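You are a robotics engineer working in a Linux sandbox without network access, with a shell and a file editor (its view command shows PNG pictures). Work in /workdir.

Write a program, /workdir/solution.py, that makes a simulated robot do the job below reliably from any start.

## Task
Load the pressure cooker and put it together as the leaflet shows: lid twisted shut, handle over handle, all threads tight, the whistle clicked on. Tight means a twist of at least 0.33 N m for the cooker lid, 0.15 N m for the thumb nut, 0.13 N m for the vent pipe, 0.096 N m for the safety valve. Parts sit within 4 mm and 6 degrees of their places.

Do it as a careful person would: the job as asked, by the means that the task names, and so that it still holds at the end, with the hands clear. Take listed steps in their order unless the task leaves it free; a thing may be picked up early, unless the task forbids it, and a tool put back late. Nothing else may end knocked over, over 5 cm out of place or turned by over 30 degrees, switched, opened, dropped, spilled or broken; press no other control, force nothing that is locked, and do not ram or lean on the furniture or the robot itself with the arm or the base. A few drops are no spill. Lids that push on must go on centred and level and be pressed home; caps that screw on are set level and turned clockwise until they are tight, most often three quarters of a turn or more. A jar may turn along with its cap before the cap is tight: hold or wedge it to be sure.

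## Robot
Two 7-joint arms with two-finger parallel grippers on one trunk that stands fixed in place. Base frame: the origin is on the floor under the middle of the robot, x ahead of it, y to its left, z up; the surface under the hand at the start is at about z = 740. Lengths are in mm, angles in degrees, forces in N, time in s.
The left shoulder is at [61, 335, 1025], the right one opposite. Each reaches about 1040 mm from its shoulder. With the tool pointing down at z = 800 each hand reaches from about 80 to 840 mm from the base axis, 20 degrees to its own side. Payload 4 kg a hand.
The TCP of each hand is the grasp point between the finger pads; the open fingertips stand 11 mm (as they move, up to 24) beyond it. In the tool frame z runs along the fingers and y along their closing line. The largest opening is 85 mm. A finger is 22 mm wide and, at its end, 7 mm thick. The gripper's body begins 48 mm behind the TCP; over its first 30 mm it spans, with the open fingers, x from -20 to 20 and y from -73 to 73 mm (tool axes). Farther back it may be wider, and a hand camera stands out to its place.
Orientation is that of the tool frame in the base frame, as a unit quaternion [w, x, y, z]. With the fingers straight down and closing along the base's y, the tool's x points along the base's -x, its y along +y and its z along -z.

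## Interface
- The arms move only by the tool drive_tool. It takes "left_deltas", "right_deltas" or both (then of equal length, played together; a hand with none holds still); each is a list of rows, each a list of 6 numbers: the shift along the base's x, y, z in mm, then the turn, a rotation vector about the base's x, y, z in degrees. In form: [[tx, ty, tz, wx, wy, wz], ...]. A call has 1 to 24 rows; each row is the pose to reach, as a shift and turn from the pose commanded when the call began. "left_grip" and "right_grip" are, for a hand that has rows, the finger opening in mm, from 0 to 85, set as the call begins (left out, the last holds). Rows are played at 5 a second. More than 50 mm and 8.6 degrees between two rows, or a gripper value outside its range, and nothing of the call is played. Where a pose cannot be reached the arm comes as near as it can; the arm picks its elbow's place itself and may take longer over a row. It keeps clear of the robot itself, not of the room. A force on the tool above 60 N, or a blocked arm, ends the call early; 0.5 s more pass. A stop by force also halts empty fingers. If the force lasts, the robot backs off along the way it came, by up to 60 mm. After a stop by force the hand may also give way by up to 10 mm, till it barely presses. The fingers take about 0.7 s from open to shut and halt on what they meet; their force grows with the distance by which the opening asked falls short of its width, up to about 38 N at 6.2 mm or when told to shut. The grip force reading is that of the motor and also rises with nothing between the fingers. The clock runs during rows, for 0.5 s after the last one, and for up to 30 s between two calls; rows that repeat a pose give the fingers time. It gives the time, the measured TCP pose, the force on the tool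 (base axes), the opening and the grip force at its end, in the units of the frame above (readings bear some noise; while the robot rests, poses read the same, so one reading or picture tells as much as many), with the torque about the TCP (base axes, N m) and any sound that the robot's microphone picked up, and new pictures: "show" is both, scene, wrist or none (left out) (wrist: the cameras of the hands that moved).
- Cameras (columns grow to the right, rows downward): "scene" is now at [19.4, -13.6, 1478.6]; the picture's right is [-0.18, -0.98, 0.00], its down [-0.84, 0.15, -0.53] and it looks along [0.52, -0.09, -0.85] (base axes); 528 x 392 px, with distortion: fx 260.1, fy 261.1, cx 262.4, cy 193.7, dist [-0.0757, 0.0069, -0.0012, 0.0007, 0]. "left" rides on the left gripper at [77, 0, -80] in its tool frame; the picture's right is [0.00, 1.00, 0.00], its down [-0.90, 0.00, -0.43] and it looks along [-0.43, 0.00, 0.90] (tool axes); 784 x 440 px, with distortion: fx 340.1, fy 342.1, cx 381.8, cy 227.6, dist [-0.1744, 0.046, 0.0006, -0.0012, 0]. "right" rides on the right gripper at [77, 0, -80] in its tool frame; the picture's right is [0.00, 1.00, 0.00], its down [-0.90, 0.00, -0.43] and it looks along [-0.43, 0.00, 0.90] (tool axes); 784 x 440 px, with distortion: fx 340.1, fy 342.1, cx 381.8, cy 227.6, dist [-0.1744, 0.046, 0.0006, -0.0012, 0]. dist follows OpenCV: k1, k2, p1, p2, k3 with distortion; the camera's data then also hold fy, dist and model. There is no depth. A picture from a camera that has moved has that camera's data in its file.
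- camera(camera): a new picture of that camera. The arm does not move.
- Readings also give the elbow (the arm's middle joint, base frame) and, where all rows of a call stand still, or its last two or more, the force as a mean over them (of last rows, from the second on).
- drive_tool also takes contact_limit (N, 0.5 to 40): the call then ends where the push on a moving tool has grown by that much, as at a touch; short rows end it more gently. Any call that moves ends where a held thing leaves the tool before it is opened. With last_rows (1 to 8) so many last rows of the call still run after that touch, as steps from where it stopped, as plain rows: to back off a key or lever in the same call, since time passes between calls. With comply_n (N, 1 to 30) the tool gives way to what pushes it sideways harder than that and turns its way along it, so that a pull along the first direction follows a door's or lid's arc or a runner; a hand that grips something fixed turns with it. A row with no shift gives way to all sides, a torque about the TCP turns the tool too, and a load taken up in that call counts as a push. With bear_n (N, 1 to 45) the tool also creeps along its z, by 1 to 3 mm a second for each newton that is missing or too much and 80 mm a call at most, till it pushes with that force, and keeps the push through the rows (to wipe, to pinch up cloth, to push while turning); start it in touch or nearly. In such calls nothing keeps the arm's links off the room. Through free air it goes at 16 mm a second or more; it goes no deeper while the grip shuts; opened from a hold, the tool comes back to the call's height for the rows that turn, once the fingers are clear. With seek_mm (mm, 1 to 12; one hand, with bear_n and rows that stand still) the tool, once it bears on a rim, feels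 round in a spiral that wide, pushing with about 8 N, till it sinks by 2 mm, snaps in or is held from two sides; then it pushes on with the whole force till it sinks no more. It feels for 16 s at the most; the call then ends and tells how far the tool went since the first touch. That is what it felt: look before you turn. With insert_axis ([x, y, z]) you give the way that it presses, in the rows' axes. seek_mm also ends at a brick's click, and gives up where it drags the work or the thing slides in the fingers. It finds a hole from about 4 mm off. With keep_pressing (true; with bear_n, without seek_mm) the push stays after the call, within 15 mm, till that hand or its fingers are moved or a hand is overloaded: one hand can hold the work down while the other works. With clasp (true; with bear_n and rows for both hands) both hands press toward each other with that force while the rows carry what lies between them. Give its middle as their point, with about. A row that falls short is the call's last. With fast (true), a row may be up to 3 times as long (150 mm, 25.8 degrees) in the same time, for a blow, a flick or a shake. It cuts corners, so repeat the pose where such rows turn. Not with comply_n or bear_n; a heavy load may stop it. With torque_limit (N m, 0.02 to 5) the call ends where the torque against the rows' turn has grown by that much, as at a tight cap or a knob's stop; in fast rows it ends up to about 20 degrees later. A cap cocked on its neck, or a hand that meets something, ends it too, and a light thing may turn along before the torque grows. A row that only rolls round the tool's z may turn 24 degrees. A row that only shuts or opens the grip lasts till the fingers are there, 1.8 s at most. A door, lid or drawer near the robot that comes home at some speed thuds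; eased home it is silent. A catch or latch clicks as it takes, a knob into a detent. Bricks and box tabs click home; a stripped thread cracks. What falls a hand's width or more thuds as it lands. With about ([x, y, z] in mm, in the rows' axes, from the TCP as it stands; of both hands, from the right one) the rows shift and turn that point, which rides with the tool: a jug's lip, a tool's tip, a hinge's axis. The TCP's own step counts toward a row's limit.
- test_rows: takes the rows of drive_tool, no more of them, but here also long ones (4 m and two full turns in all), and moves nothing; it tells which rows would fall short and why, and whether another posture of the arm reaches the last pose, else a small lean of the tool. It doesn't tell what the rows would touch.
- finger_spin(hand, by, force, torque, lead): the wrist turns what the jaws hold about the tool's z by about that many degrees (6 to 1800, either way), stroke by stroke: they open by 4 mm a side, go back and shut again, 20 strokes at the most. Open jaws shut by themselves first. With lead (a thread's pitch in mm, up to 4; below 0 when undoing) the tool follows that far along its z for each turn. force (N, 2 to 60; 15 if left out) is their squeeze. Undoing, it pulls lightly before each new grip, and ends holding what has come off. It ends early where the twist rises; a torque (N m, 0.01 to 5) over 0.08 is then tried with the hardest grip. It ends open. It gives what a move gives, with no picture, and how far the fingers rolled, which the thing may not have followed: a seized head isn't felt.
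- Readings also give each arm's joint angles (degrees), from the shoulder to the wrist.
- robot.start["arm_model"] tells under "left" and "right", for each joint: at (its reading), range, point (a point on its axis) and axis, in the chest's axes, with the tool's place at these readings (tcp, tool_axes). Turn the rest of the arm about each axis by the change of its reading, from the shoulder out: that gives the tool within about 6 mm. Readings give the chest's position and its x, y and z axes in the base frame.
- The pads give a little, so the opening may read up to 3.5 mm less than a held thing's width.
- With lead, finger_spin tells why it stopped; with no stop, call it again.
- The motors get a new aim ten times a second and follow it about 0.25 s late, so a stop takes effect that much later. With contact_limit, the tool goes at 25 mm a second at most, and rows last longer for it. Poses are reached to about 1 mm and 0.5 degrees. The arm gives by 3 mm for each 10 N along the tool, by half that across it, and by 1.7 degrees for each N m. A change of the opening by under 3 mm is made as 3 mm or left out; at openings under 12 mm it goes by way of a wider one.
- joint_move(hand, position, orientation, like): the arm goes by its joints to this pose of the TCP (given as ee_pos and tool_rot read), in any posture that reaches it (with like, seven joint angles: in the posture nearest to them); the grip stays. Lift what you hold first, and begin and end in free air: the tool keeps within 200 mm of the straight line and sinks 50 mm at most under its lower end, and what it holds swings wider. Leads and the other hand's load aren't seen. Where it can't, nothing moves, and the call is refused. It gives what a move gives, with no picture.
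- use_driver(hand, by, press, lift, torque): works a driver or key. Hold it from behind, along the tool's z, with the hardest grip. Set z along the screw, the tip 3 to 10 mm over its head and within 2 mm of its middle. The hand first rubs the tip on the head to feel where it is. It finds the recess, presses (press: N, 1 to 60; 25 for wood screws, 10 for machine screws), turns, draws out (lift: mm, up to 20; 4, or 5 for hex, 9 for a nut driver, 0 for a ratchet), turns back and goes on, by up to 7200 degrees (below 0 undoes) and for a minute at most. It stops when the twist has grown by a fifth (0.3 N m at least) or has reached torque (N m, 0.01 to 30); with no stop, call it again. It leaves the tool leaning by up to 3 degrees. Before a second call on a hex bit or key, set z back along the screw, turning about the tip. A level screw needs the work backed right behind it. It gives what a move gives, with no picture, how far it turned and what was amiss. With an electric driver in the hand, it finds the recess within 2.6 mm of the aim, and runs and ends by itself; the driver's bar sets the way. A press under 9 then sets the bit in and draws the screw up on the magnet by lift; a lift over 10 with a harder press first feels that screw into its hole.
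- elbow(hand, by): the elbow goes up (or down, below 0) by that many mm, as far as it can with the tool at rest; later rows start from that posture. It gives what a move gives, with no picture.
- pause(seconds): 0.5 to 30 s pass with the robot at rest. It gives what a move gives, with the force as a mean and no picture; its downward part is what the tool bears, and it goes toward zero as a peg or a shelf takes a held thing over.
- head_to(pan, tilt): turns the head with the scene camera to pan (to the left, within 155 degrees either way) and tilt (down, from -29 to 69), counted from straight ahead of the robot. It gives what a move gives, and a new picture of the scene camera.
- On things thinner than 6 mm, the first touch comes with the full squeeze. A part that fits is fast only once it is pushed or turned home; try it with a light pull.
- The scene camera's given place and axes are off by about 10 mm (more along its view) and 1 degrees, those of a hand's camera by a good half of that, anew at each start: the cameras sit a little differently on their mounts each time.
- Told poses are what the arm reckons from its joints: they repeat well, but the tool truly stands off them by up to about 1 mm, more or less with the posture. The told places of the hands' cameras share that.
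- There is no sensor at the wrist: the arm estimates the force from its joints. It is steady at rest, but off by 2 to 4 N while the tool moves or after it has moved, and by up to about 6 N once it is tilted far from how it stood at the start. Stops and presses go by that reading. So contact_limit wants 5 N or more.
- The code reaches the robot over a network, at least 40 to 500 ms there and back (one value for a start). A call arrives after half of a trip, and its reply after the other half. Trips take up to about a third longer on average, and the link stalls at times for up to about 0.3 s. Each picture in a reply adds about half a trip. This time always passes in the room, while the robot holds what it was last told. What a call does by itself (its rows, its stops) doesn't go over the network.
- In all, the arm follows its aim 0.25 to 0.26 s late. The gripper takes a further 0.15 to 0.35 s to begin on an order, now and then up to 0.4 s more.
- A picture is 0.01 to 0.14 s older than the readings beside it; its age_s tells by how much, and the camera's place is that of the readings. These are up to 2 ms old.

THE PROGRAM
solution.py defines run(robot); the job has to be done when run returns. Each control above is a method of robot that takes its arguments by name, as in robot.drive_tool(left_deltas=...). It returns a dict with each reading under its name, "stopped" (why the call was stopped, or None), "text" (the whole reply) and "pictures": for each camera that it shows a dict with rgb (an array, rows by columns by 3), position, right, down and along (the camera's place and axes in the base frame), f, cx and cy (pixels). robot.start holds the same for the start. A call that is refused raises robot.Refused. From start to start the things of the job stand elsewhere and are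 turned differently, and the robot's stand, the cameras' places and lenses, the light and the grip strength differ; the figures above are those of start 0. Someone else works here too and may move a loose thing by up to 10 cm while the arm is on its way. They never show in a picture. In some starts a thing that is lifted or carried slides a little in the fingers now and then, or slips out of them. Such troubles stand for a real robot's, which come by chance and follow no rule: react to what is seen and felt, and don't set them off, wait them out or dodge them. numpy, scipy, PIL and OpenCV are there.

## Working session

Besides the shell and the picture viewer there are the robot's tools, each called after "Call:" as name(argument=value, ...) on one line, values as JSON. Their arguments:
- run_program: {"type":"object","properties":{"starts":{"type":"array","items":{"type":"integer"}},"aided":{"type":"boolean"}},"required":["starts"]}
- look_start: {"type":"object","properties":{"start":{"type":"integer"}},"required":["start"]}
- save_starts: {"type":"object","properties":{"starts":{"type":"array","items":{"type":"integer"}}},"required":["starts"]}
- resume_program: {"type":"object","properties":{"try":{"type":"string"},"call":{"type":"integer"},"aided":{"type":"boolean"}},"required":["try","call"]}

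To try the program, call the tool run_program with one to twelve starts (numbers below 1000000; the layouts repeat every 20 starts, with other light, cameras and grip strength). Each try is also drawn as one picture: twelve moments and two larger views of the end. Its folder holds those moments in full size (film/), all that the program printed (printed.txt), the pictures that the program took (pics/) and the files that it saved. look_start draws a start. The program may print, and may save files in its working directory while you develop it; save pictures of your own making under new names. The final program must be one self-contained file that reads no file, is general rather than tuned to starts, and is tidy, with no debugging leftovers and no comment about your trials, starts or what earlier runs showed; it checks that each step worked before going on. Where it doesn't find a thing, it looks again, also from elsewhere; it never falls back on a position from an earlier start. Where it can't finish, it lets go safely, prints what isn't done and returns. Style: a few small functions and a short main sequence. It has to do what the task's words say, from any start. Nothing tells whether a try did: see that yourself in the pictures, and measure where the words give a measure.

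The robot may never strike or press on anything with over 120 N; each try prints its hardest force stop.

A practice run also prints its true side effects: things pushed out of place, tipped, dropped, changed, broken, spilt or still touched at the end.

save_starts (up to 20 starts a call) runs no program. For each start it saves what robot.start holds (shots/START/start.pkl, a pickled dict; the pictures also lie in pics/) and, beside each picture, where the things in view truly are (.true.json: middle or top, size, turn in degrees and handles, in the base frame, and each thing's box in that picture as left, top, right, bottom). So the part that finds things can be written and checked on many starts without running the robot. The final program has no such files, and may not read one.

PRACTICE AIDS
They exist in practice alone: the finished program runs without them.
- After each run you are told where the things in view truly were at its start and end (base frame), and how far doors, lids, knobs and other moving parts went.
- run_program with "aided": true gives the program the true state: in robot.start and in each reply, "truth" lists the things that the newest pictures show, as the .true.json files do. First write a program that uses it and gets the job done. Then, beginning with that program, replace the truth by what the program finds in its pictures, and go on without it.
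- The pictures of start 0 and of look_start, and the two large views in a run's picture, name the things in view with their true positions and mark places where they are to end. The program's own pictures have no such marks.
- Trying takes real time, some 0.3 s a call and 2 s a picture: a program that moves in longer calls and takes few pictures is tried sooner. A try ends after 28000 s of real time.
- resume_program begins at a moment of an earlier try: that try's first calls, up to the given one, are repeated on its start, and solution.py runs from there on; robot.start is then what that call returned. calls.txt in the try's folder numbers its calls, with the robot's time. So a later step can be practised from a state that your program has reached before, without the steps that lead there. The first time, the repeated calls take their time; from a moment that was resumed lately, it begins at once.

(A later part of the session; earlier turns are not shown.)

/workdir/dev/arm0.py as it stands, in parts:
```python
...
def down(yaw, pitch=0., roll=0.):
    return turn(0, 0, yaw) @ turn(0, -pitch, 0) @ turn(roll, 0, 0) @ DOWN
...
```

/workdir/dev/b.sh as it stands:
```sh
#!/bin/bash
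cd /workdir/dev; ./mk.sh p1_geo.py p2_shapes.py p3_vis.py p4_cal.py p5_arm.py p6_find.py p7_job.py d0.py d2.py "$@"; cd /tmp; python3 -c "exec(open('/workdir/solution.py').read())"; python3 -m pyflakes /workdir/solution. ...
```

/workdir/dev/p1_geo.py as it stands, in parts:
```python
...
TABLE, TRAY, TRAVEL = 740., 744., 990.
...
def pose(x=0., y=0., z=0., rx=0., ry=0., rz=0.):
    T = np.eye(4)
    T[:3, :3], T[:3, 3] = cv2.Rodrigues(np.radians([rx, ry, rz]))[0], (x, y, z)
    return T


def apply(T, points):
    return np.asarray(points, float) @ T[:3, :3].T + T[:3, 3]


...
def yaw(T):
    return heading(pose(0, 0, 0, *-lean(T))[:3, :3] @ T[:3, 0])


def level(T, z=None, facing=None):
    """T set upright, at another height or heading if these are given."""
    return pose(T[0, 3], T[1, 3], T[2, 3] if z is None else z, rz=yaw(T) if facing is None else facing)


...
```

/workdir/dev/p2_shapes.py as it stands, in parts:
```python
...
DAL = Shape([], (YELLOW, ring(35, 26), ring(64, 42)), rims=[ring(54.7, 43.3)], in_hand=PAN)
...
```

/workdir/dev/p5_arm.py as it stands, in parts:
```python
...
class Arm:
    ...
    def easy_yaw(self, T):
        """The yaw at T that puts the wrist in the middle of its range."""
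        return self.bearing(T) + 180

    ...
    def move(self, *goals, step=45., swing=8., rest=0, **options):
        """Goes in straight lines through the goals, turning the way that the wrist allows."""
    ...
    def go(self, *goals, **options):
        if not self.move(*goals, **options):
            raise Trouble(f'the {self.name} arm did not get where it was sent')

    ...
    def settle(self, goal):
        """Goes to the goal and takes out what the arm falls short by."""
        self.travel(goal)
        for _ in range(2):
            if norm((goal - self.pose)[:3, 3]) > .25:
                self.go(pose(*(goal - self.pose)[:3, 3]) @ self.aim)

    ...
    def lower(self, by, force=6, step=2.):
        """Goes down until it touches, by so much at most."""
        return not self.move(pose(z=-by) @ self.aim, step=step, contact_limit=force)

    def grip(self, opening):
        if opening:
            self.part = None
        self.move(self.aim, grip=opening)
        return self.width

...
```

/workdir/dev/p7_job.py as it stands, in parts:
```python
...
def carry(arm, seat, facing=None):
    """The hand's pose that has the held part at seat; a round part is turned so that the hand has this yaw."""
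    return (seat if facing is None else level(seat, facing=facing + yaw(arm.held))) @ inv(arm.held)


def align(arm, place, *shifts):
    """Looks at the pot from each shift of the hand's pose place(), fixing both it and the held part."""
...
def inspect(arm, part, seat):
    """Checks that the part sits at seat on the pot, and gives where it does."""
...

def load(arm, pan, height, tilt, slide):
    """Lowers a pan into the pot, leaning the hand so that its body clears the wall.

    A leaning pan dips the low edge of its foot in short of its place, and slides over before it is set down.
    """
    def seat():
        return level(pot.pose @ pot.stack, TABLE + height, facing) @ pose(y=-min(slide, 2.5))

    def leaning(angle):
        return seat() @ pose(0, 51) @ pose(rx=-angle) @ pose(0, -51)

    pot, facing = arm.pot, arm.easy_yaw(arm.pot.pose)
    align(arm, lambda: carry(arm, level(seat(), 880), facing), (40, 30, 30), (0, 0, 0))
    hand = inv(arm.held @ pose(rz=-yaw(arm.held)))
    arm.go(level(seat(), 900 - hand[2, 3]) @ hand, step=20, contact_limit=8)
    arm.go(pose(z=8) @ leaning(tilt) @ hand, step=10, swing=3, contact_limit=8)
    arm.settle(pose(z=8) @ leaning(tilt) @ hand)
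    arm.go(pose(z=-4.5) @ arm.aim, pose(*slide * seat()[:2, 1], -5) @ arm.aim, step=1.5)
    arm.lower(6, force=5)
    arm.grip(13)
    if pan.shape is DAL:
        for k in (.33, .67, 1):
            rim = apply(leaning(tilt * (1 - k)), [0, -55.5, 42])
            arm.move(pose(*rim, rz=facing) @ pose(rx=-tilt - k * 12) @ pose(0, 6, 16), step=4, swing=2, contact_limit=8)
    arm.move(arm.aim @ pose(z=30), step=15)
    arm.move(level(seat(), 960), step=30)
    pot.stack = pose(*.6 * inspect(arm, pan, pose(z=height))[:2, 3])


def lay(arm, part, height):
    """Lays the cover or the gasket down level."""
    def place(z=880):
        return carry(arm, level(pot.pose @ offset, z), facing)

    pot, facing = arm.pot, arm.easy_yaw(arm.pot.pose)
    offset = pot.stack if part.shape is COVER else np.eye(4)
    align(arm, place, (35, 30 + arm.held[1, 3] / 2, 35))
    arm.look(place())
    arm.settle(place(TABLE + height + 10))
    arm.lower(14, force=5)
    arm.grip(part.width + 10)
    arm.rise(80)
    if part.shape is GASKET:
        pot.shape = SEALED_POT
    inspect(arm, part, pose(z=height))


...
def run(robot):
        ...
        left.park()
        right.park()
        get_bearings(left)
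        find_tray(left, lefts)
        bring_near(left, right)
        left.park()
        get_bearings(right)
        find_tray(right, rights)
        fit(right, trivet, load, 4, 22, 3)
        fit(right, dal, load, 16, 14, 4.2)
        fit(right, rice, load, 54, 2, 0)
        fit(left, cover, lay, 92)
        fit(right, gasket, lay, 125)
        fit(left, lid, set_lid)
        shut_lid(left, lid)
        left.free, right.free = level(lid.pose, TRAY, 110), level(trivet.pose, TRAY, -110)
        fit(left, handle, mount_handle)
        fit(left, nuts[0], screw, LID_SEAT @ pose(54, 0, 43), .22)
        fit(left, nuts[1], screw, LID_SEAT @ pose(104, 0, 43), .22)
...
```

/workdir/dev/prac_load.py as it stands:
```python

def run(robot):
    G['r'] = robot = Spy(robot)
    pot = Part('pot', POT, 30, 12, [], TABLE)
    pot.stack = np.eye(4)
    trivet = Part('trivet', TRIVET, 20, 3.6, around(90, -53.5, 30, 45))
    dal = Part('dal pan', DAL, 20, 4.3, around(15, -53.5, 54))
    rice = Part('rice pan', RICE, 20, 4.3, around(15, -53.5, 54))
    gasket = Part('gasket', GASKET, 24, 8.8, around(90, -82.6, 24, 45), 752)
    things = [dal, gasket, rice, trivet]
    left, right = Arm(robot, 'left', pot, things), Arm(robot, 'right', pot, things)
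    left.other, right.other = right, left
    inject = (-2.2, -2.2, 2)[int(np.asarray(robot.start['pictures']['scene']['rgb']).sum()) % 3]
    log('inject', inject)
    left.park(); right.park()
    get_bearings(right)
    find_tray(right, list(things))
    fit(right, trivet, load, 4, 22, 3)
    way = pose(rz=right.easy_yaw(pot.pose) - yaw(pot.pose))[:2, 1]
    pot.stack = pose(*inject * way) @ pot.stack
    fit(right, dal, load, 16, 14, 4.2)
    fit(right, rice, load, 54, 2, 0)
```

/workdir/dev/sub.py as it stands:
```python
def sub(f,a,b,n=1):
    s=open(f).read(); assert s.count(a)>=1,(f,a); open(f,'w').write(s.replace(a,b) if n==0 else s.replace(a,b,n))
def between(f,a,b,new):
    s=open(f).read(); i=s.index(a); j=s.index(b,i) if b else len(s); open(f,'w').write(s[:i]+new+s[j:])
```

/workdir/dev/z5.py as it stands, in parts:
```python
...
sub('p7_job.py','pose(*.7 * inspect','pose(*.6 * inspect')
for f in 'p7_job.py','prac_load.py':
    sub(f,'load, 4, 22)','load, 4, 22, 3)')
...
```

Call:
run_program(starts=[162,164,180,182,185,186,193,197,198,199], aided=true)

```text
start 162: the program ran to its end; ended at 196 s after 101 calls; force stops 0; side effects: none; picture: runs/045_start162/film.png
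truly, at the start (base frame, mm): pressure cooker middle [484.0, 18.0, 805.0], turned -75.0 degrees; ring trivet middle [348.0, -214.0, 752.0], turned -94.0 degrees; dal pan middle [506.0, -252.0, 765.0], turned -94.0 degrees; rice pan middle [343.0, -372.0, 765.0], turned -94.0 degrees; pan cover middle [367.0, 251.0, 757.0], turned -85.0 degrees; gasket middle [506.0, -252.0, 755.0], turned -94.0 degrees; lid handle middle [603.0, 207.0, 758.0], turned 88.0 degrees; fibre washer middle [317.0, 450.0, 753.0], turned -85.0 degrees; fibre washer middle [321.0, 398.0, 753.0], turned -85.0 degrees; cooker lid middle [509.0, 378.0, 770.0], turned -175.0 degrees; thumb nut middle [370.0, 452.0, 750.0], turned -85.0 degrees; thumb nut middle [374.0, 400.0, 750.0], turned -85.0 degrees; vent pipe middle [546.0, -413.0, 760.0], turned -94.0 degrees; safety valve middle [312.0, 356.0, 752.0], turned 21.0 degrees; whistle weight middle [471.0, -408.0, 761.0], turned -94.0 degrees; cooker pans tray middle [438.0, -300.0, 746.0], turned -94.0 degrees
truly, at the end (base frame, mm): pressure cooker middle [484.0, 18.0, 805.0], turned -75.0 degrees; ring trivet middle [432.0, 5.0, 752.0], turned -93.0 degrees; dal pan middle [431.0, 7.0, 780.0], turned -72.0 degrees; rice pan middle [431.0, 6.0, 818.0], turned -52.0 degrees; pan cover middle [367.0, 251.0, 757.0], turned -85.0 degrees; gasket middle [506.0, -251.0, 755.0], turned -94.0 degrees; lid handle middle [603.0, 207.0, 758.0], turned 88.0 degrees; fibre washer middle [317.0, 450.0, 753.0], turned -85.0 degrees; fibre washer middle [321.0, 398.0, 753.0], turned -85.0 degrees; cooker lid middle [509.0, 378.0, 770.0], turned -175.0 degrees; thumb nut middle [370.0, 452.0, 750.0], turned -85.0 degrees; thumb nut middle [374.0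, 400.0, 750.0], turned -85.0 degrees; vent pipe middle [546.0, -413.0, 760.0], turned -94.0 degrees; safety valve middle [312.0, 356.0, 752.0], turned 21.0 degrees; whistle weight middle [471.0, -407.0, 761.0], turned -94.0 degrees; cooker lid tray middle [452.0, 341.0, 746.0], turned -85.0 degrees

start 164: the program ran to its end; ended at 147 s after 101 calls; force stops 0; side effects: none; picture: runs/045_start164/film.png
truly, at the start (base frame, mm): pressure cooker middle [499.0, 81.0, 805.0], turned -102.0 degrees; ring trivet middle [386.0, -177.0, 752.0], turned -91.0 degrees; dal pan middle [546.0, -207.0, 765.0], turned -91.0 degrees; rice pan middle [390.0, -335.0, 765.0], turned -91.0 degrees; pan cover middle [393.0, 291.0, 757.0], turned -90.0 degrees; gasket middle [546.0, -207.0, 755.0], turned -91.0 degrees; lid handle middle [546.0, 253.0, 758.0], turned -90.0 degrees; fibre washer middle [361.0, 494.0, 753.0], turned -90.0 degrees; fibre washer middle [361.0, 442.0, 753.0], turned -90.0 degrees; cooker lid middle [546.0, 405.0, 770.0], turned -180.0 degrees; thumb nut middle [414.0, 491.0, 750.0], turned -90.0 degrees; thumb nut middle [414.0, 439.0, 750.0], turned -90.0 degrees; vent pipe middle [595.0, -365.0, 760.0], turned -91.0 degrees; safety valve middle [341.0, 380.0, 752.0], turned 144.0 degrees; whistle weight middle [520.0, -364.0, 761.0], turned -91.0 degrees; cooker pans tray middle [481.0, -259.0, 746.0], turned -91.0 degrees
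truly, at the end (base frame, mm): pressure cooker middle [499.0, 82.0, 805.0], turned -102.0 degrees; ring trivet middle [447.0, 92.0, 752.0], turned 3.0 degrees; dal pan middle [446.0, 92.0, 777.0], turned -59.0 degrees; rice pan middle [447.0, 91.0, 815.0], turned -59.0 degrees; pan cover middle [393.0, 291.0, 757.0], turned -90.0 degrees; gasket middle [546.0, -207.0, 755.0], turned -91.0 degrees; lid handle middle [546.0, 253.0, 758.0], turned -90.0 degrees; fibre washer middle [361.0, 494.0, 753.0], turned -90.0 degrees; fibre washer middle [361.0, 442.0, 753.0], turned -90.0 degrees; cooker lid middle [546.0, 405.0, 770.0], turned -180.0 degrees; thumb nut middle [414.0, 491.0, 750.0], turned -90.0 degrees; thumb nut middle [414.0, 439.0, 750.0], turned -90.0 degrees; vent pipe middle [595.0, -365.0, 760.0], turned -91.0 degrees; safety valve middle [341.0, 380.0, 752.0], turned 144.0 degrees; whistle weight middle [520.0, -364.0, 761.0], turned -91.0 degrees; cooker lid tray middle [486.0, 373.0, 746.0], turned -90.0 degrees

start 180: the program ran to its end; ended at 169 s after 101 calls; force stops 0; side effects: none; picture: runs/045_start180/film.png
truly, at the start (base frame, mm): pressure cooker middle [465.0, -88.0, 805.0], turned -88.0 degrees; ring trivet middle [353.0, -303.0, 752.0], turned -91.0 degrees; dal pan middle [512.0, -334.0, 765.0], turned -91.0 degrees; rice pan middle [355.0, -461.0, 765.0], turned -91.0 degrees; pan cover middle [354.0, 150.0, 757.0], turned -86.0 degrees; gasket middle [512.0, -334.0, 755.0], turned -91.0 degrees; lid handle middle [618.0, 110.0, 757.0], turned 104.0 degrees; fibre washer middle [309.0, 351.0, 753.0], turned -86.0 degrees; fibre washer middle [312.0, 299.0, 753.0], turned -86.0 degrees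; cooker lid middle [499.0, 274.0, 770.0], turned -176.0 degrees; thumb nut middle [362.0, 351.0, 750.0], turned -86.0 degrees; thumb nut middle [365.0, 299.0, 750.0], turned -86.0 degrees; vent pipe middle [559.0, -494.0, 760.0], turned -91.0 degrees; safety valve middle [331.0, 246.0, 752.0], turned -86.0 degrees; whistle weight middle [484.0, -492.0, 761.0], turned -91.0 degrees; cooker pans tray middle [447.0, -386.0, 746.0], turned -91.0 degrees
truly, at the end (base frame, mm): pressure cooker middle [465.0, -88.0, 805.0], turned -88.0 degrees; ring trivet middle [412.0, -91.0, 752.0], turned -10.0 degrees; dal pan middle [411.0, -90.0, 777.0], turned -56.0 degrees; rice pan middle [412.0, -91.0, 815.0], turned -41.0 degrees; pan cover middle [354.0, 150.0, 757.0], turned -86.0 degrees; gasket middle [512.0, -334.0, 755.0], turned -91.0 degrees; lid handle middle [618.0, 110.0, 757.0], turned 104.0 degrees; fibre washer middle [309.0, 351.0, 753.0], turned -86.0 degrees; fibre washer middle [312.0, 299.0, 753.0], turned -86.0 degrees; cooker lid middle [499.0, 274.0, 770.0], turned -176.0 degrees; thumb nut middle [362.0, 351.0, 750.0], turned -86.0 degrees; thumb nut middle [365.0, 299.0, 750.0], turned -86.0 degrees; vent pipe middle [559.0, -494.0, 760.0], turned -91.0 degrees; safety valve middle [331.0, 246.0, 752.0], turned -86.0 degrees; whistle weight middle [484.0, -492.0, 761.0], turned -91.0 degrees; cooker lid tray middle [441.0, 238.0, 746.0], turned -86.0 degrees

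start 182: the program ran to its end; ended at 170 s after 101 calls; force stops 0; side effects: none; picture: runs/045_start182/film.png
truly, at the start (base frame, mm): pressure cooker middle [484.0, 18.0, 805.0], turned -75.0 degrees; ring trivet middle [348.0, -214.0, 752.0], turned -94.0 degrees; dal pan middle [506.0, -252.0, 765.0], turned -94.0 degrees; rice pan middle [343.0, -372.0, 765.0], turned -94.0 degrees; pan cover middle [367.0, 251.0, 757.0], turned -85.0 degrees; gasket middle [506.0, -252.0, 755.0], turned -94.0 degrees; lid handle middle [603.0, 207.0, 758.0], turned 88.0 degrees; fibre washer middle [317.0, 450.0, 753.0], turned -85.0 degrees; fibre washer middle [321.0, 398.0, 753.0], turned -85.0 degrees; cooker lid middle [509.0, 378.0, 770.0], turned -175.0 degrees; thumb nut middle [370.0, 452.0, 750.0], turned -85.0 degrees; thumb nut middle [374.0, 400.0, 750.0], turned -85.0 degrees; vent pipe middle [546.0, -413.0, 760.0], turned -94.0 degrees; safety valve middle [312.0, 356.0, 752.0], turned 21.0 degrees; whistle weight middle [471.0, -408.0, 761.0], turned -94.0 degrees; cooker lid tray middle [452.0, 341.0, 746.0], turned -85.0 degrees
truly, at the end (base frame, mm): pressure cooker middle [484.0, 18.0, 805.0], turned -75.0 degrees; ring trivet middle [432.0, 4.0, 752.0], turned -91.0 degrees; dal pan middle [432.0, 6.0, 777.0], turned -68.0 degrees; rice pan middle [433.0, 6.0, 815.0], turned -51.0 degrees; pan cover middle [367.0, 251.0, 757.0], turned -85.0 degrees; gasket middle [506.0, -251.0, 755.0], turned -94.0 degrees; lid handle middle [603.0, 207.0, 758.0], turned 88.0 degrees; fibre washer middle [317.0, 450.0, 753.0], turned -85.0 degrees; fibre washer middle [321.0, 398.0, 753.0], turned -85.0 degrees; cooker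 lid middle [509.0, 378.0, 770.0], turned -175.0 degrees; thumb nut middle [370.0, 452.0, 750.0], turned -85.0 degrees; thumb nut middle [374.0, 400.0, 750.0], turned -85.0 degrees; vent pipe middle [546.0, -413.0, 760.0], turned -94.0 degrees; safety valve middle [312.0, 356.0, 752.0], turned 21.0 degrees; whistle weight middle [471.0, -407.0, 761.0], turned -94.0 degrees; cooker lid tray middle [452.0, 341.0, 746.0], turned -85.0 degrees

start 185: the program ran to its end; ended at 180 s after 101 calls; force stops 0; side effects: none; picture: runs/045_start185/film.png
truly, at the start (base frame, mm): pressure cooker middle [484.0, 4.0, 805.0], turned -90.0 degrees; ring trivet middle [337.0, -226.0, 752.0], turned -91.0 degrees; dal pan middle [497.0, -255.0, 765.0], turned -91.0 degrees; rice pan middle [341.0, -384.0, 765.0], turned -91.0 degrees; pan cover middle [350.0, 220.0, 757.0], turned -93.0 degrees; gasket middle [497.0, -255.0, 755.0], turned -91.0 degrees; lid handle middle [501.0, 175.0, 758.0], turned -93.0 degrees; fibre washer middle [328.0, 425.0, 753.0], turned -93.0 degrees; fibre washer middle [325.0, 373.0, 753.0], turned -93.0 degrees; cooker lid middle [508.0, 327.0, 770.0], turned 177.0 degrees; thumb nut middle [381.0, 419.0, 750.0], turned -93.0 degrees; thumb nut middle [378.0, 367.0, 750.0], turned -93.0 degrees; vent pipe middle [545.0, -414.0, 760.0], turned -91.0 degrees; safety valve middle [302.0, 328.0, 752.0], turned 176.0 degrees; whistle weight middle [470.0, -413.0, 761.0], turned -91.0 degrees; cooker lid tray middle [447.0, 298.0, 746.0], turned -93.0 degrees
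truly, at the end (base frame, mm): pressure cooker middle [484.0, 4.0, 805.0], turned -91.0 degrees; ring trivet middle [431.0, 4.0, 752.0], turned -3.0 degrees; dal pan middle [432.0, 3.0, 777.0], turned -62.0 degrees; rice pan middle [433.0, 2.0, 815.0], turned -47.0 degrees; pan cover middle [350.0, 220.0, 757.0], turned -93.0 degrees; gasket middle [497.0, -255.0, 755.0], turned -91.0 degrees; lid handle middle [501.0, 175.0, 758.0], turned -93.0 degrees; fibre washer middle [328.0, 425.0, 753.0], turned -93.0 degrees; fibre washer middle [325.0, 373.0, 753.0], turned -93.0 degrees; cooker lid middle [508.0, 327.0, 770.0], turned 177.0 degrees; thumb nut middle [381.0, 419.0, 750.0], turned -93.0 degrees; thumb nut middle [378.0, 367.0, 750.0], turned -93.0 degrees; vent pipe middle [545.0, -414.0, 760.0], turned -91.0 degrees; safety valve middle [302.0, 328.0, 752.0], turned 176.0 degrees; whistle weight middle [470.0, -413.0, 761.0], turned -91.0 degrees; cooker lid tray middle [447.0, 298.0, 746.0], turned -93.0 degrees

start 186: the program ran to its end; ended at 173 s after 100 calls; force stops 0; side effects: none; picture: runs/045_start186/film.png
truly, at the start (base frame, mm): pressure cooker middle [506.0, 74.0, 805.0], turned -97.0 degrees; ring trivet middle [402.0, -131.0, 752.0], turned -91.0 degrees; dal pan middle [561.0, -161.0, 765.0], turned -91.0 degrees; rice pan middle [405.0, -289.0, 765.0], turned -91.0 degrees; pan cover middle [396.0, 353.0, 757.0], turned -96.0 degrees; gasket middle [561.0, -161.0, 755.0], turned -91.0 degrees; lid handle middle [545.0, 300.0, 758.0], turned -96.0 degrees; fibre washer middle [384.0, 558.0, 753.0], turned -96.0 degrees; fibre washer middle [379.0, 506.0, 753.0], turned -96.0 degrees; cooker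 lid middle [560.0, 452.0, 770.0], turned 174.0 degrees; thumb nut middle [437.0, 550.0, 750.0], turned -96.0 degrees; thumb nut middle [432.0, 498.0, 750.0], turned -96.0 degrees; vent pipe middle [609.0, -320.0, 760.0], turned -91.0 degrees; safety valve middle [425.0, 436.0, 752.0], turned 25.0 degrees; whistle weight middle [534.0, -318.0, 761.0], turned -91.0 degrees; cooker lid tray middle [497.0, 426.0, 746.0], turned -96.0 degrees
truly, at the end (base frame, mm): pressure cooker middle [506.0, 74.0, 805.0], turned -97.0 degrees; ring trivet middle [454.0, 79.0, 752.0], turned 4.0 degrees; dal pan middle [453.0, 80.0, 777.0], turned -73.0 degrees; rice pan middle [454.0, 80.0, 815.0], turned -60.0 degrees; pan cover middle [396.0, 353.0, 757.0], turned -96.0 degrees; gasket middle [561.0, -161.0, 755.0], turned -91.0 degrees; lid handle middle [545.0, 300.0, 758.0], turned -96.0 degrees; fibre washer middle [384.0, 558.0, 753.0], turned -96.0 degrees; fibre washer middle [379.0, 506.0, 753.0], turned -96.0 degrees; cooker lid middle [560.0, 452.0, 770.0], turned 174.0 degrees; thumb nut middle [437.0, 550.0, 750.0], turned -96.0 degrees; thumb nut middle [432.0, 498.0, 750.0], turned -96.0 degrees; vent pipe middle [609.0, -320.0, 760.0], turned -91.0 degrees; safety valve middle [425.0, 436.0, 752.0], turned 25.0 degrees; whistle weight middle [534.0, -318.0, 761.0], turned -91.0 degrees; cooker lid tray middle [497.0, 426.0, 746.0], turned -96.0 degrees

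start 193: the program ran to its end; ended at 167 s after 99 calls; force stops 0; side effects: none; picture: runs/045_start193/film.png
truly, at the start (base frame, mm): pressure cooker middle [523.0, 11.0, 805.0], turned -100.0 degrees; ring trivet middle [437.0, -203.0, 752.0], turned -86.0 degrees; dal pan middle [598.0, -220.0, 765.0], turned -86.0 degrees; rice pan middle [453.0, -361.0, 765.0], turned -86.0 degrees; pan cover middle [440.0, 298.0, 757.0], turned -88.0 degrees; gasket middle [598.0, -220.0, 755.0], turned -86.0 degrees; lid handle middle [594.0, 265.0, 758.0], turned -88.0 degrees; fibre washer middle [402.0, 500.0, 753.0], turned -88.0 degrees; fibre washer middle [404.0, 448.0, 753.0], turned -88.0 degrees; cooker lid middle [590.0, 417.0, 770.0], turned -178.0 degrees; thumb nut middle [455.0, 499.0, 750.0], turned -88.0 degrees; thumb nut middle [457.0, 447.0, 750.0], turned -88.0 degrees; vent pipe middle [660.0, -374.0, 760.0], turned -86.0 degrees; safety valve middle [431.0, 387.0, 752.0], turned -71.0 degrees; whistle weight middle [585.0, -379.0, 761.0], turned -86.0 degrees; cooker pans tray middle [538.0, -277.0, 746.0], turned -86.0 degrees
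truly, at the end (base frame, mm): pressure cooker middle [523.0, 11.0, 805.0], turned -100.0 degrees; ring trivet middle [469.0, 20.0, 752.0], turned -1.0 degrees; dal pan middle [469.0, 19.0, 777.0], turned -59.0 degrees; rice pan middle [469.0, 18.0, 815.0], turned -48.0 degrees; pan cover middle [440.0, 298.0, 757.0], turned -88.0 degrees; gasket middle [598.0, -220.0, 755.0], turned -86.0 degrees; lid handle middle [594.0, 265.0, 758.0], turned -88.0 degrees; fibre washer middle [402.0, 500.0, 753.0], turned -88.0 degrees; fibre washer middle [404.0, 448.0, 753.0], turned -88.0 degrees; cooker lid middle [590.0, 417.0, 770.0], turned -178.0 degrees; thumb nut middle [455.0, 499.0, 750.0], turned -88.0 degrees; thumb nut middle [457.0, 447.0, 750.0], turned -88.0 degrees; vent pipe middle [660.0, -374.0, 760.0], turned -86.0 degrees; safety valve middle [431.0, 387.0, 752.0], turned -71.0 degrees; whistle weight middle [585.0, -379.0, 761.0], turned -86.0 degrees; cooker lid tray middle [530.0, 383.0, 746.0], turned -88.0 degrees

start 197: the program ran to its end; ended at 155 s after 100 calls; force stops 0; side effects: none; picture: runs/045_start197/film.png
truly, at the start (base frame, mm): pressure cooker middle [510.0, -5.0, 805.0], turned -97.0 degrees; ring trivet middle [386.0, -216.0, 752.0], turned -91.0 degrees; dal pan middle [546.0, -245.0, 765.0], turned -91.0 degrees; rice pan middle [390.0, -374.0, 765.0], turned -91.0 degrees; pan cover middle [398.0, 222.0, 757.0], turned -88.0 degrees; gasket middle [546.0, -245.0, 755.0], turned -91.0 degrees; lid handle middle [553.0, 190.0, 758.0], turned -88.0 degrees; fibre washer middle [358.0, 423.0, 753.0], turned -88.0 degrees; fibre washer middle [360.0, 371.0, 753.0], turned -88.0 degrees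; cooker lid middle [546.0, 342.0, 770.0], turned -178.0 degrees; thumb nut middle [411.0, 422.0, 750.0], turned -88.0 degrees; thumb nut middle [413.0, 370.0, 750.0], turned -88.0 degrees; vent pipe middle [595.0, -404.0, 760.0], turned -91.0 degrees; safety valve middle [406.0, 329.0, 752.0], turned 41.0 degrees; whistle weight middle [520.0, -403.0, 761.0], turned -91.0 degrees; cooker pans tray middle [481.0, -297.0, 746.0], turned -91.0 degrees
truly, at the end (base frame, mm): pressure cooker middle [509.0, -5.0, 805.0], turned -98.0 degrees; ring trivet middle [456.0, 1.0, 752.0], turned -93.0 degrees; dal pan middle [457.0, 0.0, 777.0], turned -67.0 degrees; rice pan middle [457.0, 0.0, 815.0], turned -51.0 degrees; pan cover middle [398.0, 222.0, 757.0], turned -88.0 degrees; gasket middle [546.0, -245.0, 755.0], turned -91.0 degrees; lid handle middle [553.0, 190.0, 758.0], turned -88.0 degrees; fibre washer middle [358.0, 423.0, 753.0], turned -88.0 degrees; fibre washer middle [360.0, 371.0, 753.0], turned -88.0 degrees; cooker lid middle [546.0, 342.0, 770.0], turned -178.0 degrees; thumb nut middle [411.0, 422.0, 750.0], turned -88.0 degrees; thumb nut middle [413.0, 370.0, 750.0], turned -88.0 degrees; vent pipe middle [595.0, -404.0, 760.0], turned -91.0 degrees; safety valve middle [406.0, 329.0, 752.0], turned 41.0 degrees; whistle weight middle [520.0, -403.0, 761.0], turned -91.0 degrees; cooker lid tray middle [488.0, 307.0, 746.0], turned -88.0 degrees

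start 198: the program ran to its end; ended at 167 s after 102 calls; force stops 0; side effects: none; picture: runs/045_start198/film.png
truly, at the start (base frame, mm): pressure cooker middle [524.0, -8.0, 805.0], turned -77.0 degrees; ring trivet middle [431.0, -227.0, 752.0], turned -91.0 degrees; dal pan middle [591.0, -257.0, 765.0], turned -91.0 degrees; rice pan middle [435.0, -385.0, 765.0], turned -91.0 degrees; pan cover middle [471.0, 238.0, 757.0], turned -82.0 degrees; gasket middle [591.0, -257.0, 755.0], turned -91.0 degrees; lid handle middle [653.0, 176.0, 746.0], turned -83.0 degrees; fibre washer middle [411.0, 434.0, 753.0], turned -82.0 degrees; fibre washer middle [418.0, 383.0, 753.0], turned -82.0 degrees; cooker lid middle [607.0, 372.0, 770.0], turned -172.0 degrees; thumb nut middle [464.0, 439.0, 750.0], turned -82.0 degrees; thumb nut middle [471.0, 387.0, 750.0], turned -82.0 degrees; vent pipe middle [639.0, -416.0, 760.0], turned -91.0 degrees; safety valve middle [377.0, 310.0, 748.0], turned 70.0 degrees; whistle weight middle [564.0, -415.0, 761.0], turned -91.0 degrees; cooker pans tray middle [526.0, -309.0, 746.0], turned -91.0 degrees
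truly, at the end (base frame, mm): pressure cooker middle [524.0, -8.0, 805.0], turned -77.0 degrees; ring trivet middle [471.0, -20.0, 752.0], turned 83.0 degrees; dal pan middle [470.0, -19.0, 777.0], turned -68.0 degrees; rice pan middle [471.0, -20.0, 815.0], turned -53.0 degrees; pan cover middle [471.0, 238.0, 757.0], turned -82.0 degrees; gasket middle [591.0, -257.0, 755.0], turned -91.0 degrees; lid handle middle [653.0, 176.0, 746.0], turned -83.0 degrees; fibre washer middle [411.0, 434.0, 753.0], turned -82.0 degrees; fibre washer middle [418.0, 383.0, 753.0], turned -82.0 degrees; cooker lid middle [607.0, 372.0, 770.0], turned -172.0 degrees; thumb nut middle [464.0, 439.0, 750.0], turned -82.0 degrees; thumb nut middle [471.0, 387.0, 750.0], turned -82.0 degrees; vent pipe middle [639.0, -416.0, 760.0], turned -91.0 degrees; safety valve middle [377.0, 310.0, 748.0], turned 70.0 degrees; whistle weight middle [564.0, -415.0, 761.0], turned -91.0 degrees; cooker lid tray middle [552.0, 332.0, 746.0], turned -82.0 degrees

start 199: the program ran to its end; ended at 186 s after 100 calls; force stops 0; side effects: none; picture: runs/045_start199/film.png
truly, at the start (base frame, mm): pressure cooker middle [485.0, -16.0, 805.0], turned -76.0 degrees; ring trivet middle [350.0, -264.0, 752.0], turned -82.0 degrees; dal pan middle [513.0, -268.0, 765.0], turned -82.0 degrees; rice pan middle [379.0, -420.0, 765.0], turned -82.0 degrees; pan cover middle [332.0, 239.0, 757.0], turned -90.0 degrees; gasket middle [513.0, -268.0, 755.0], turned -82.0 degrees; lid handle middle [545.0, 188.0, 758.0], turned 102.0 degrees; fibre washer middle [300.0, 442.0, 753.0], turned -90.0 degrees; fibre washer middle [300.0, 390.0, 753.0], turned -90.0 degrees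; cooker lid middle [485.0, 353.0, 770.0], turned 180.0 degrees; thumb nut middle [353.0, 439.0, 750.0], turned -90.0 degrees; thumb nut middle [353.0, 387.0, 750.0], turned -90.0 degrees; vent pipe middle [586.0, -417.0, 760.0], turned -82.0 degrees; safety valve middle [316.0, 326.0, 752.0], turned -90.0 degrees; whistle weight middle [512.0, -428.0, 761.0], turned -82.0 degrees; cooker pans tray middle [457.0, -330.0, 746.0], turned -82.0 degrees
truly, at the end (base frame, mm): pressure cooker middle [484.0, -16.0, 805.0], turned -76.0 degrees; ring trivet middle [433.0, -30.0, 752.0], turned -5.0 degrees; dal pan middle [434.0, -31.0, 777.0], turned -57.0 degrees; rice pan middle [434.0, -31.0, 815.0], turned -42.0 degrees; pan cover middle [332.0, 239.0, 757.0], turned -90.0 degrees; gasket middle [513.0, -268.0, 755.0], turned -82.0 degrees; lid handle middle [545.0, 188.0, 758.0], turned 102.0 degrees; fibre washer middle [300.0, 442.0, 753.0], turned -90.0 degrees; fibre washer middle [300.0, 390.0, 753.0], turned -90.0 degrees; cooker lid middle [485.0, 353.0, 770.0], turned 180.0 degrees; thumb nut middle [353.0, 439.0, 750.0], turned -90.0 degrees; thumb nut middle [353.0, 387.0, 750.0], turned -90.0 degrees; vent pipe middle [586.0, -417.0, 760.0], turned -82.0 degrees; safety valve middle [316.0, 326.0, 752.0], turned -90.0 degrees; whistle weight middle [512.0, -428.0, 761.0], turned -82.0 degrees; cooker lid tray middle [425.0, 321.0, 746.0], turned -90.0 degrees
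```

```bash
cd /workdir/dev; python3 t2.py 045 2>/dev/null | head -10 | sed 's/\[nan.*//' > /tmp/a; for d in ../runs/045_start*; do echo "$(grep inject $d/dev.txt) $(sed -n '/== dal/,/== rice/p' $d/dev.txt | grep -E 'lower' | cut -c13-80)"; done > /tmp/b; paste /tmp/a /tmp/b
```

```text
045 162 [-0.1  0.8  0.   0. ] [-1.  -1.8  3.   4.8] [-0.3 -2.3  3.   4. ] 	inject -2.2 True [431.5 4.9 770.6] y27.7 t14.3 [-2.1  1.7 -0.5]
045 164 [-0.4  0.7  0.   0. ] [ 0.7 -0.3  0.   0. ] [1.4 1.7 0.  0. ] 	inject -2.2 False [447.4 91.2 767.2] y32.8 t13.5 [-0.3 -1.6  0.2]
045 180 [0.3 1.2 0.  0. ] [ 0.5 -0.2  0.   0. ] [0.3 1.2 0.  0. ] 	inject -2.2 False [412.9 -91.2 767.1] y35.3 t13.8 [ 0.4 -1.4  1.1]
045 182 [0.  0.2 0.  0. ] [-1.  -1.6  0.   0. ] [-1.7 -0.9  0.   0. ] 	inject -2.2 True [433.4 2.9 767.2] y27.7 t13.6 [ 2.7  0.9 -3.5]
045 185 [-0.6  0.7  0.   0. ] [-0.9  1.3  0.   0. ] [0.2 3.8 0.  0. ] 	inject 2 False [434.2 1.3 767.1] y27.1 t13.8 [-1.  -1.2  4.3]
045 186 [0.  0.9 0.  0. ] [0.3 0.4 0.  0. ] [-0.4  1.2  0.   0. ] 	inject -2.2 False [454.6 79.0 767.2] y16.4 t13.7 [ 0.1 -1.5  0.2]
045 193 [0.1 0.9 0.  0. ] [1.1 1.8 0.  0. ] [2.5 0.9 0.  0. ] 	inject 2 False [474.2 16.7 766.7] y26.0 t13.5 [-1.9  2.3  2.8]
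045 197 [0.3 0.5 0.  0. ] [0.3 2.  0.  0. ] [0.8 2.5 0.  0. ] 	inject 2 False [459.5 -2.7 766.8] y25.7 t13.7 [-1.2  2.8  3. ]
045 198 [ 0.7 -0.6  0.   0. ] [ 0.9 -2.   0.   0. ] [ 0.7 -0.6  0.   0. ] 	inject -2.2 False [472.9 -20.0 766.6] y22.1 t13.6 [-1.7  0.6  4. ]
045 199 [0.7 0.8 0.  0. ] [0.5 2.3 0.  0. ] [-0.2  2.8  0.   0. ] 	inject 2 False [435.1 -32.2 766.6] y24.8 t13.4 [0.5 2.7 0.4]
```

```bash
cd /workdir/dev && cat > z6.py <<'E'
from sub import *
between('p7_job.py','def load(','def lay(','''def load(arm, pan, height, tilt, short, slide):
    """Lowers a pan into the pot, leaning the hand so that its body clears the wall.

    The low edge of its foot dips in short of its place, and slides over before it is set down.
    """
    def seat():
        return level(pot.pose @ pot.stack, TABLE + height, facing)

    def leaning(angle):
        return seat() @ pose(0, 51) @ pose(rx=-angle) @ pose(0, -51)

    pot, facing = arm.pot, arm.easy_yaw(arm.pot.pose)
    align(arm, lambda: carry(arm, level(seat(), 880), facing), (40, 30, 30), (0, 0, 0))
    hand, inward = inv(arm.held @ pose(rz=-yaw(arm.held))), seat()[:2, 1]
    above = pose(*-short * inward, 8) @ leaning(tilt) @ hand
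    arm.go(level(seat(), 900 - hand[2, 3]) @ hand, step=20, contact_limit=8)
    arm.go(above, step=10, swing=3, contact_limit=8)
    arm.settle(above)
    arm.go(pose(z=-4.5) @ arm.aim, pose(*slide * inward, -5) @ arm.aim, step=1.5)
    arm.lower(6, force=5)
    arm.grip(13)
    if pan.shape is DAL:
        for k in (.33, .67, 1):
            rim = apply(leaning(tilt * (1 - k)), [0, -56, 42])
            arm.move(pose(*rim, rz=facing) @ pose(rx=-tilt - k * 12) @ pose(0, 6, 16), step=4, swing=2, contact_limit=8)
    arm.move(arm.aim @ pose(z=30), step=15)
    arm.move(level(seat(), 960), step=30)
    pot.stack = pose(*.7 * inspect(arm, pan, pose(z=height))[:2, 3])


''')
for f in 'p7_job.py','prac_load.py':
    sub(f,'load, 4, 22, 3)','load, 4, 22, 2.5, 3)')
    sub(f,'load, 16, 14, 4.2)','load, 16, 14, 2.5, 3.6)')
    sub(f,'load, 54, 2, 0)','load, 54, 2, .9, 0)')
sub('prac_load.py','(-2.2, -2.2, 2)','(-2.5, -2.5, 2)')
E
PYTHONPATH=. python3 z6.py; ./b.sh prac_load.py
```

```text
(no output)
```

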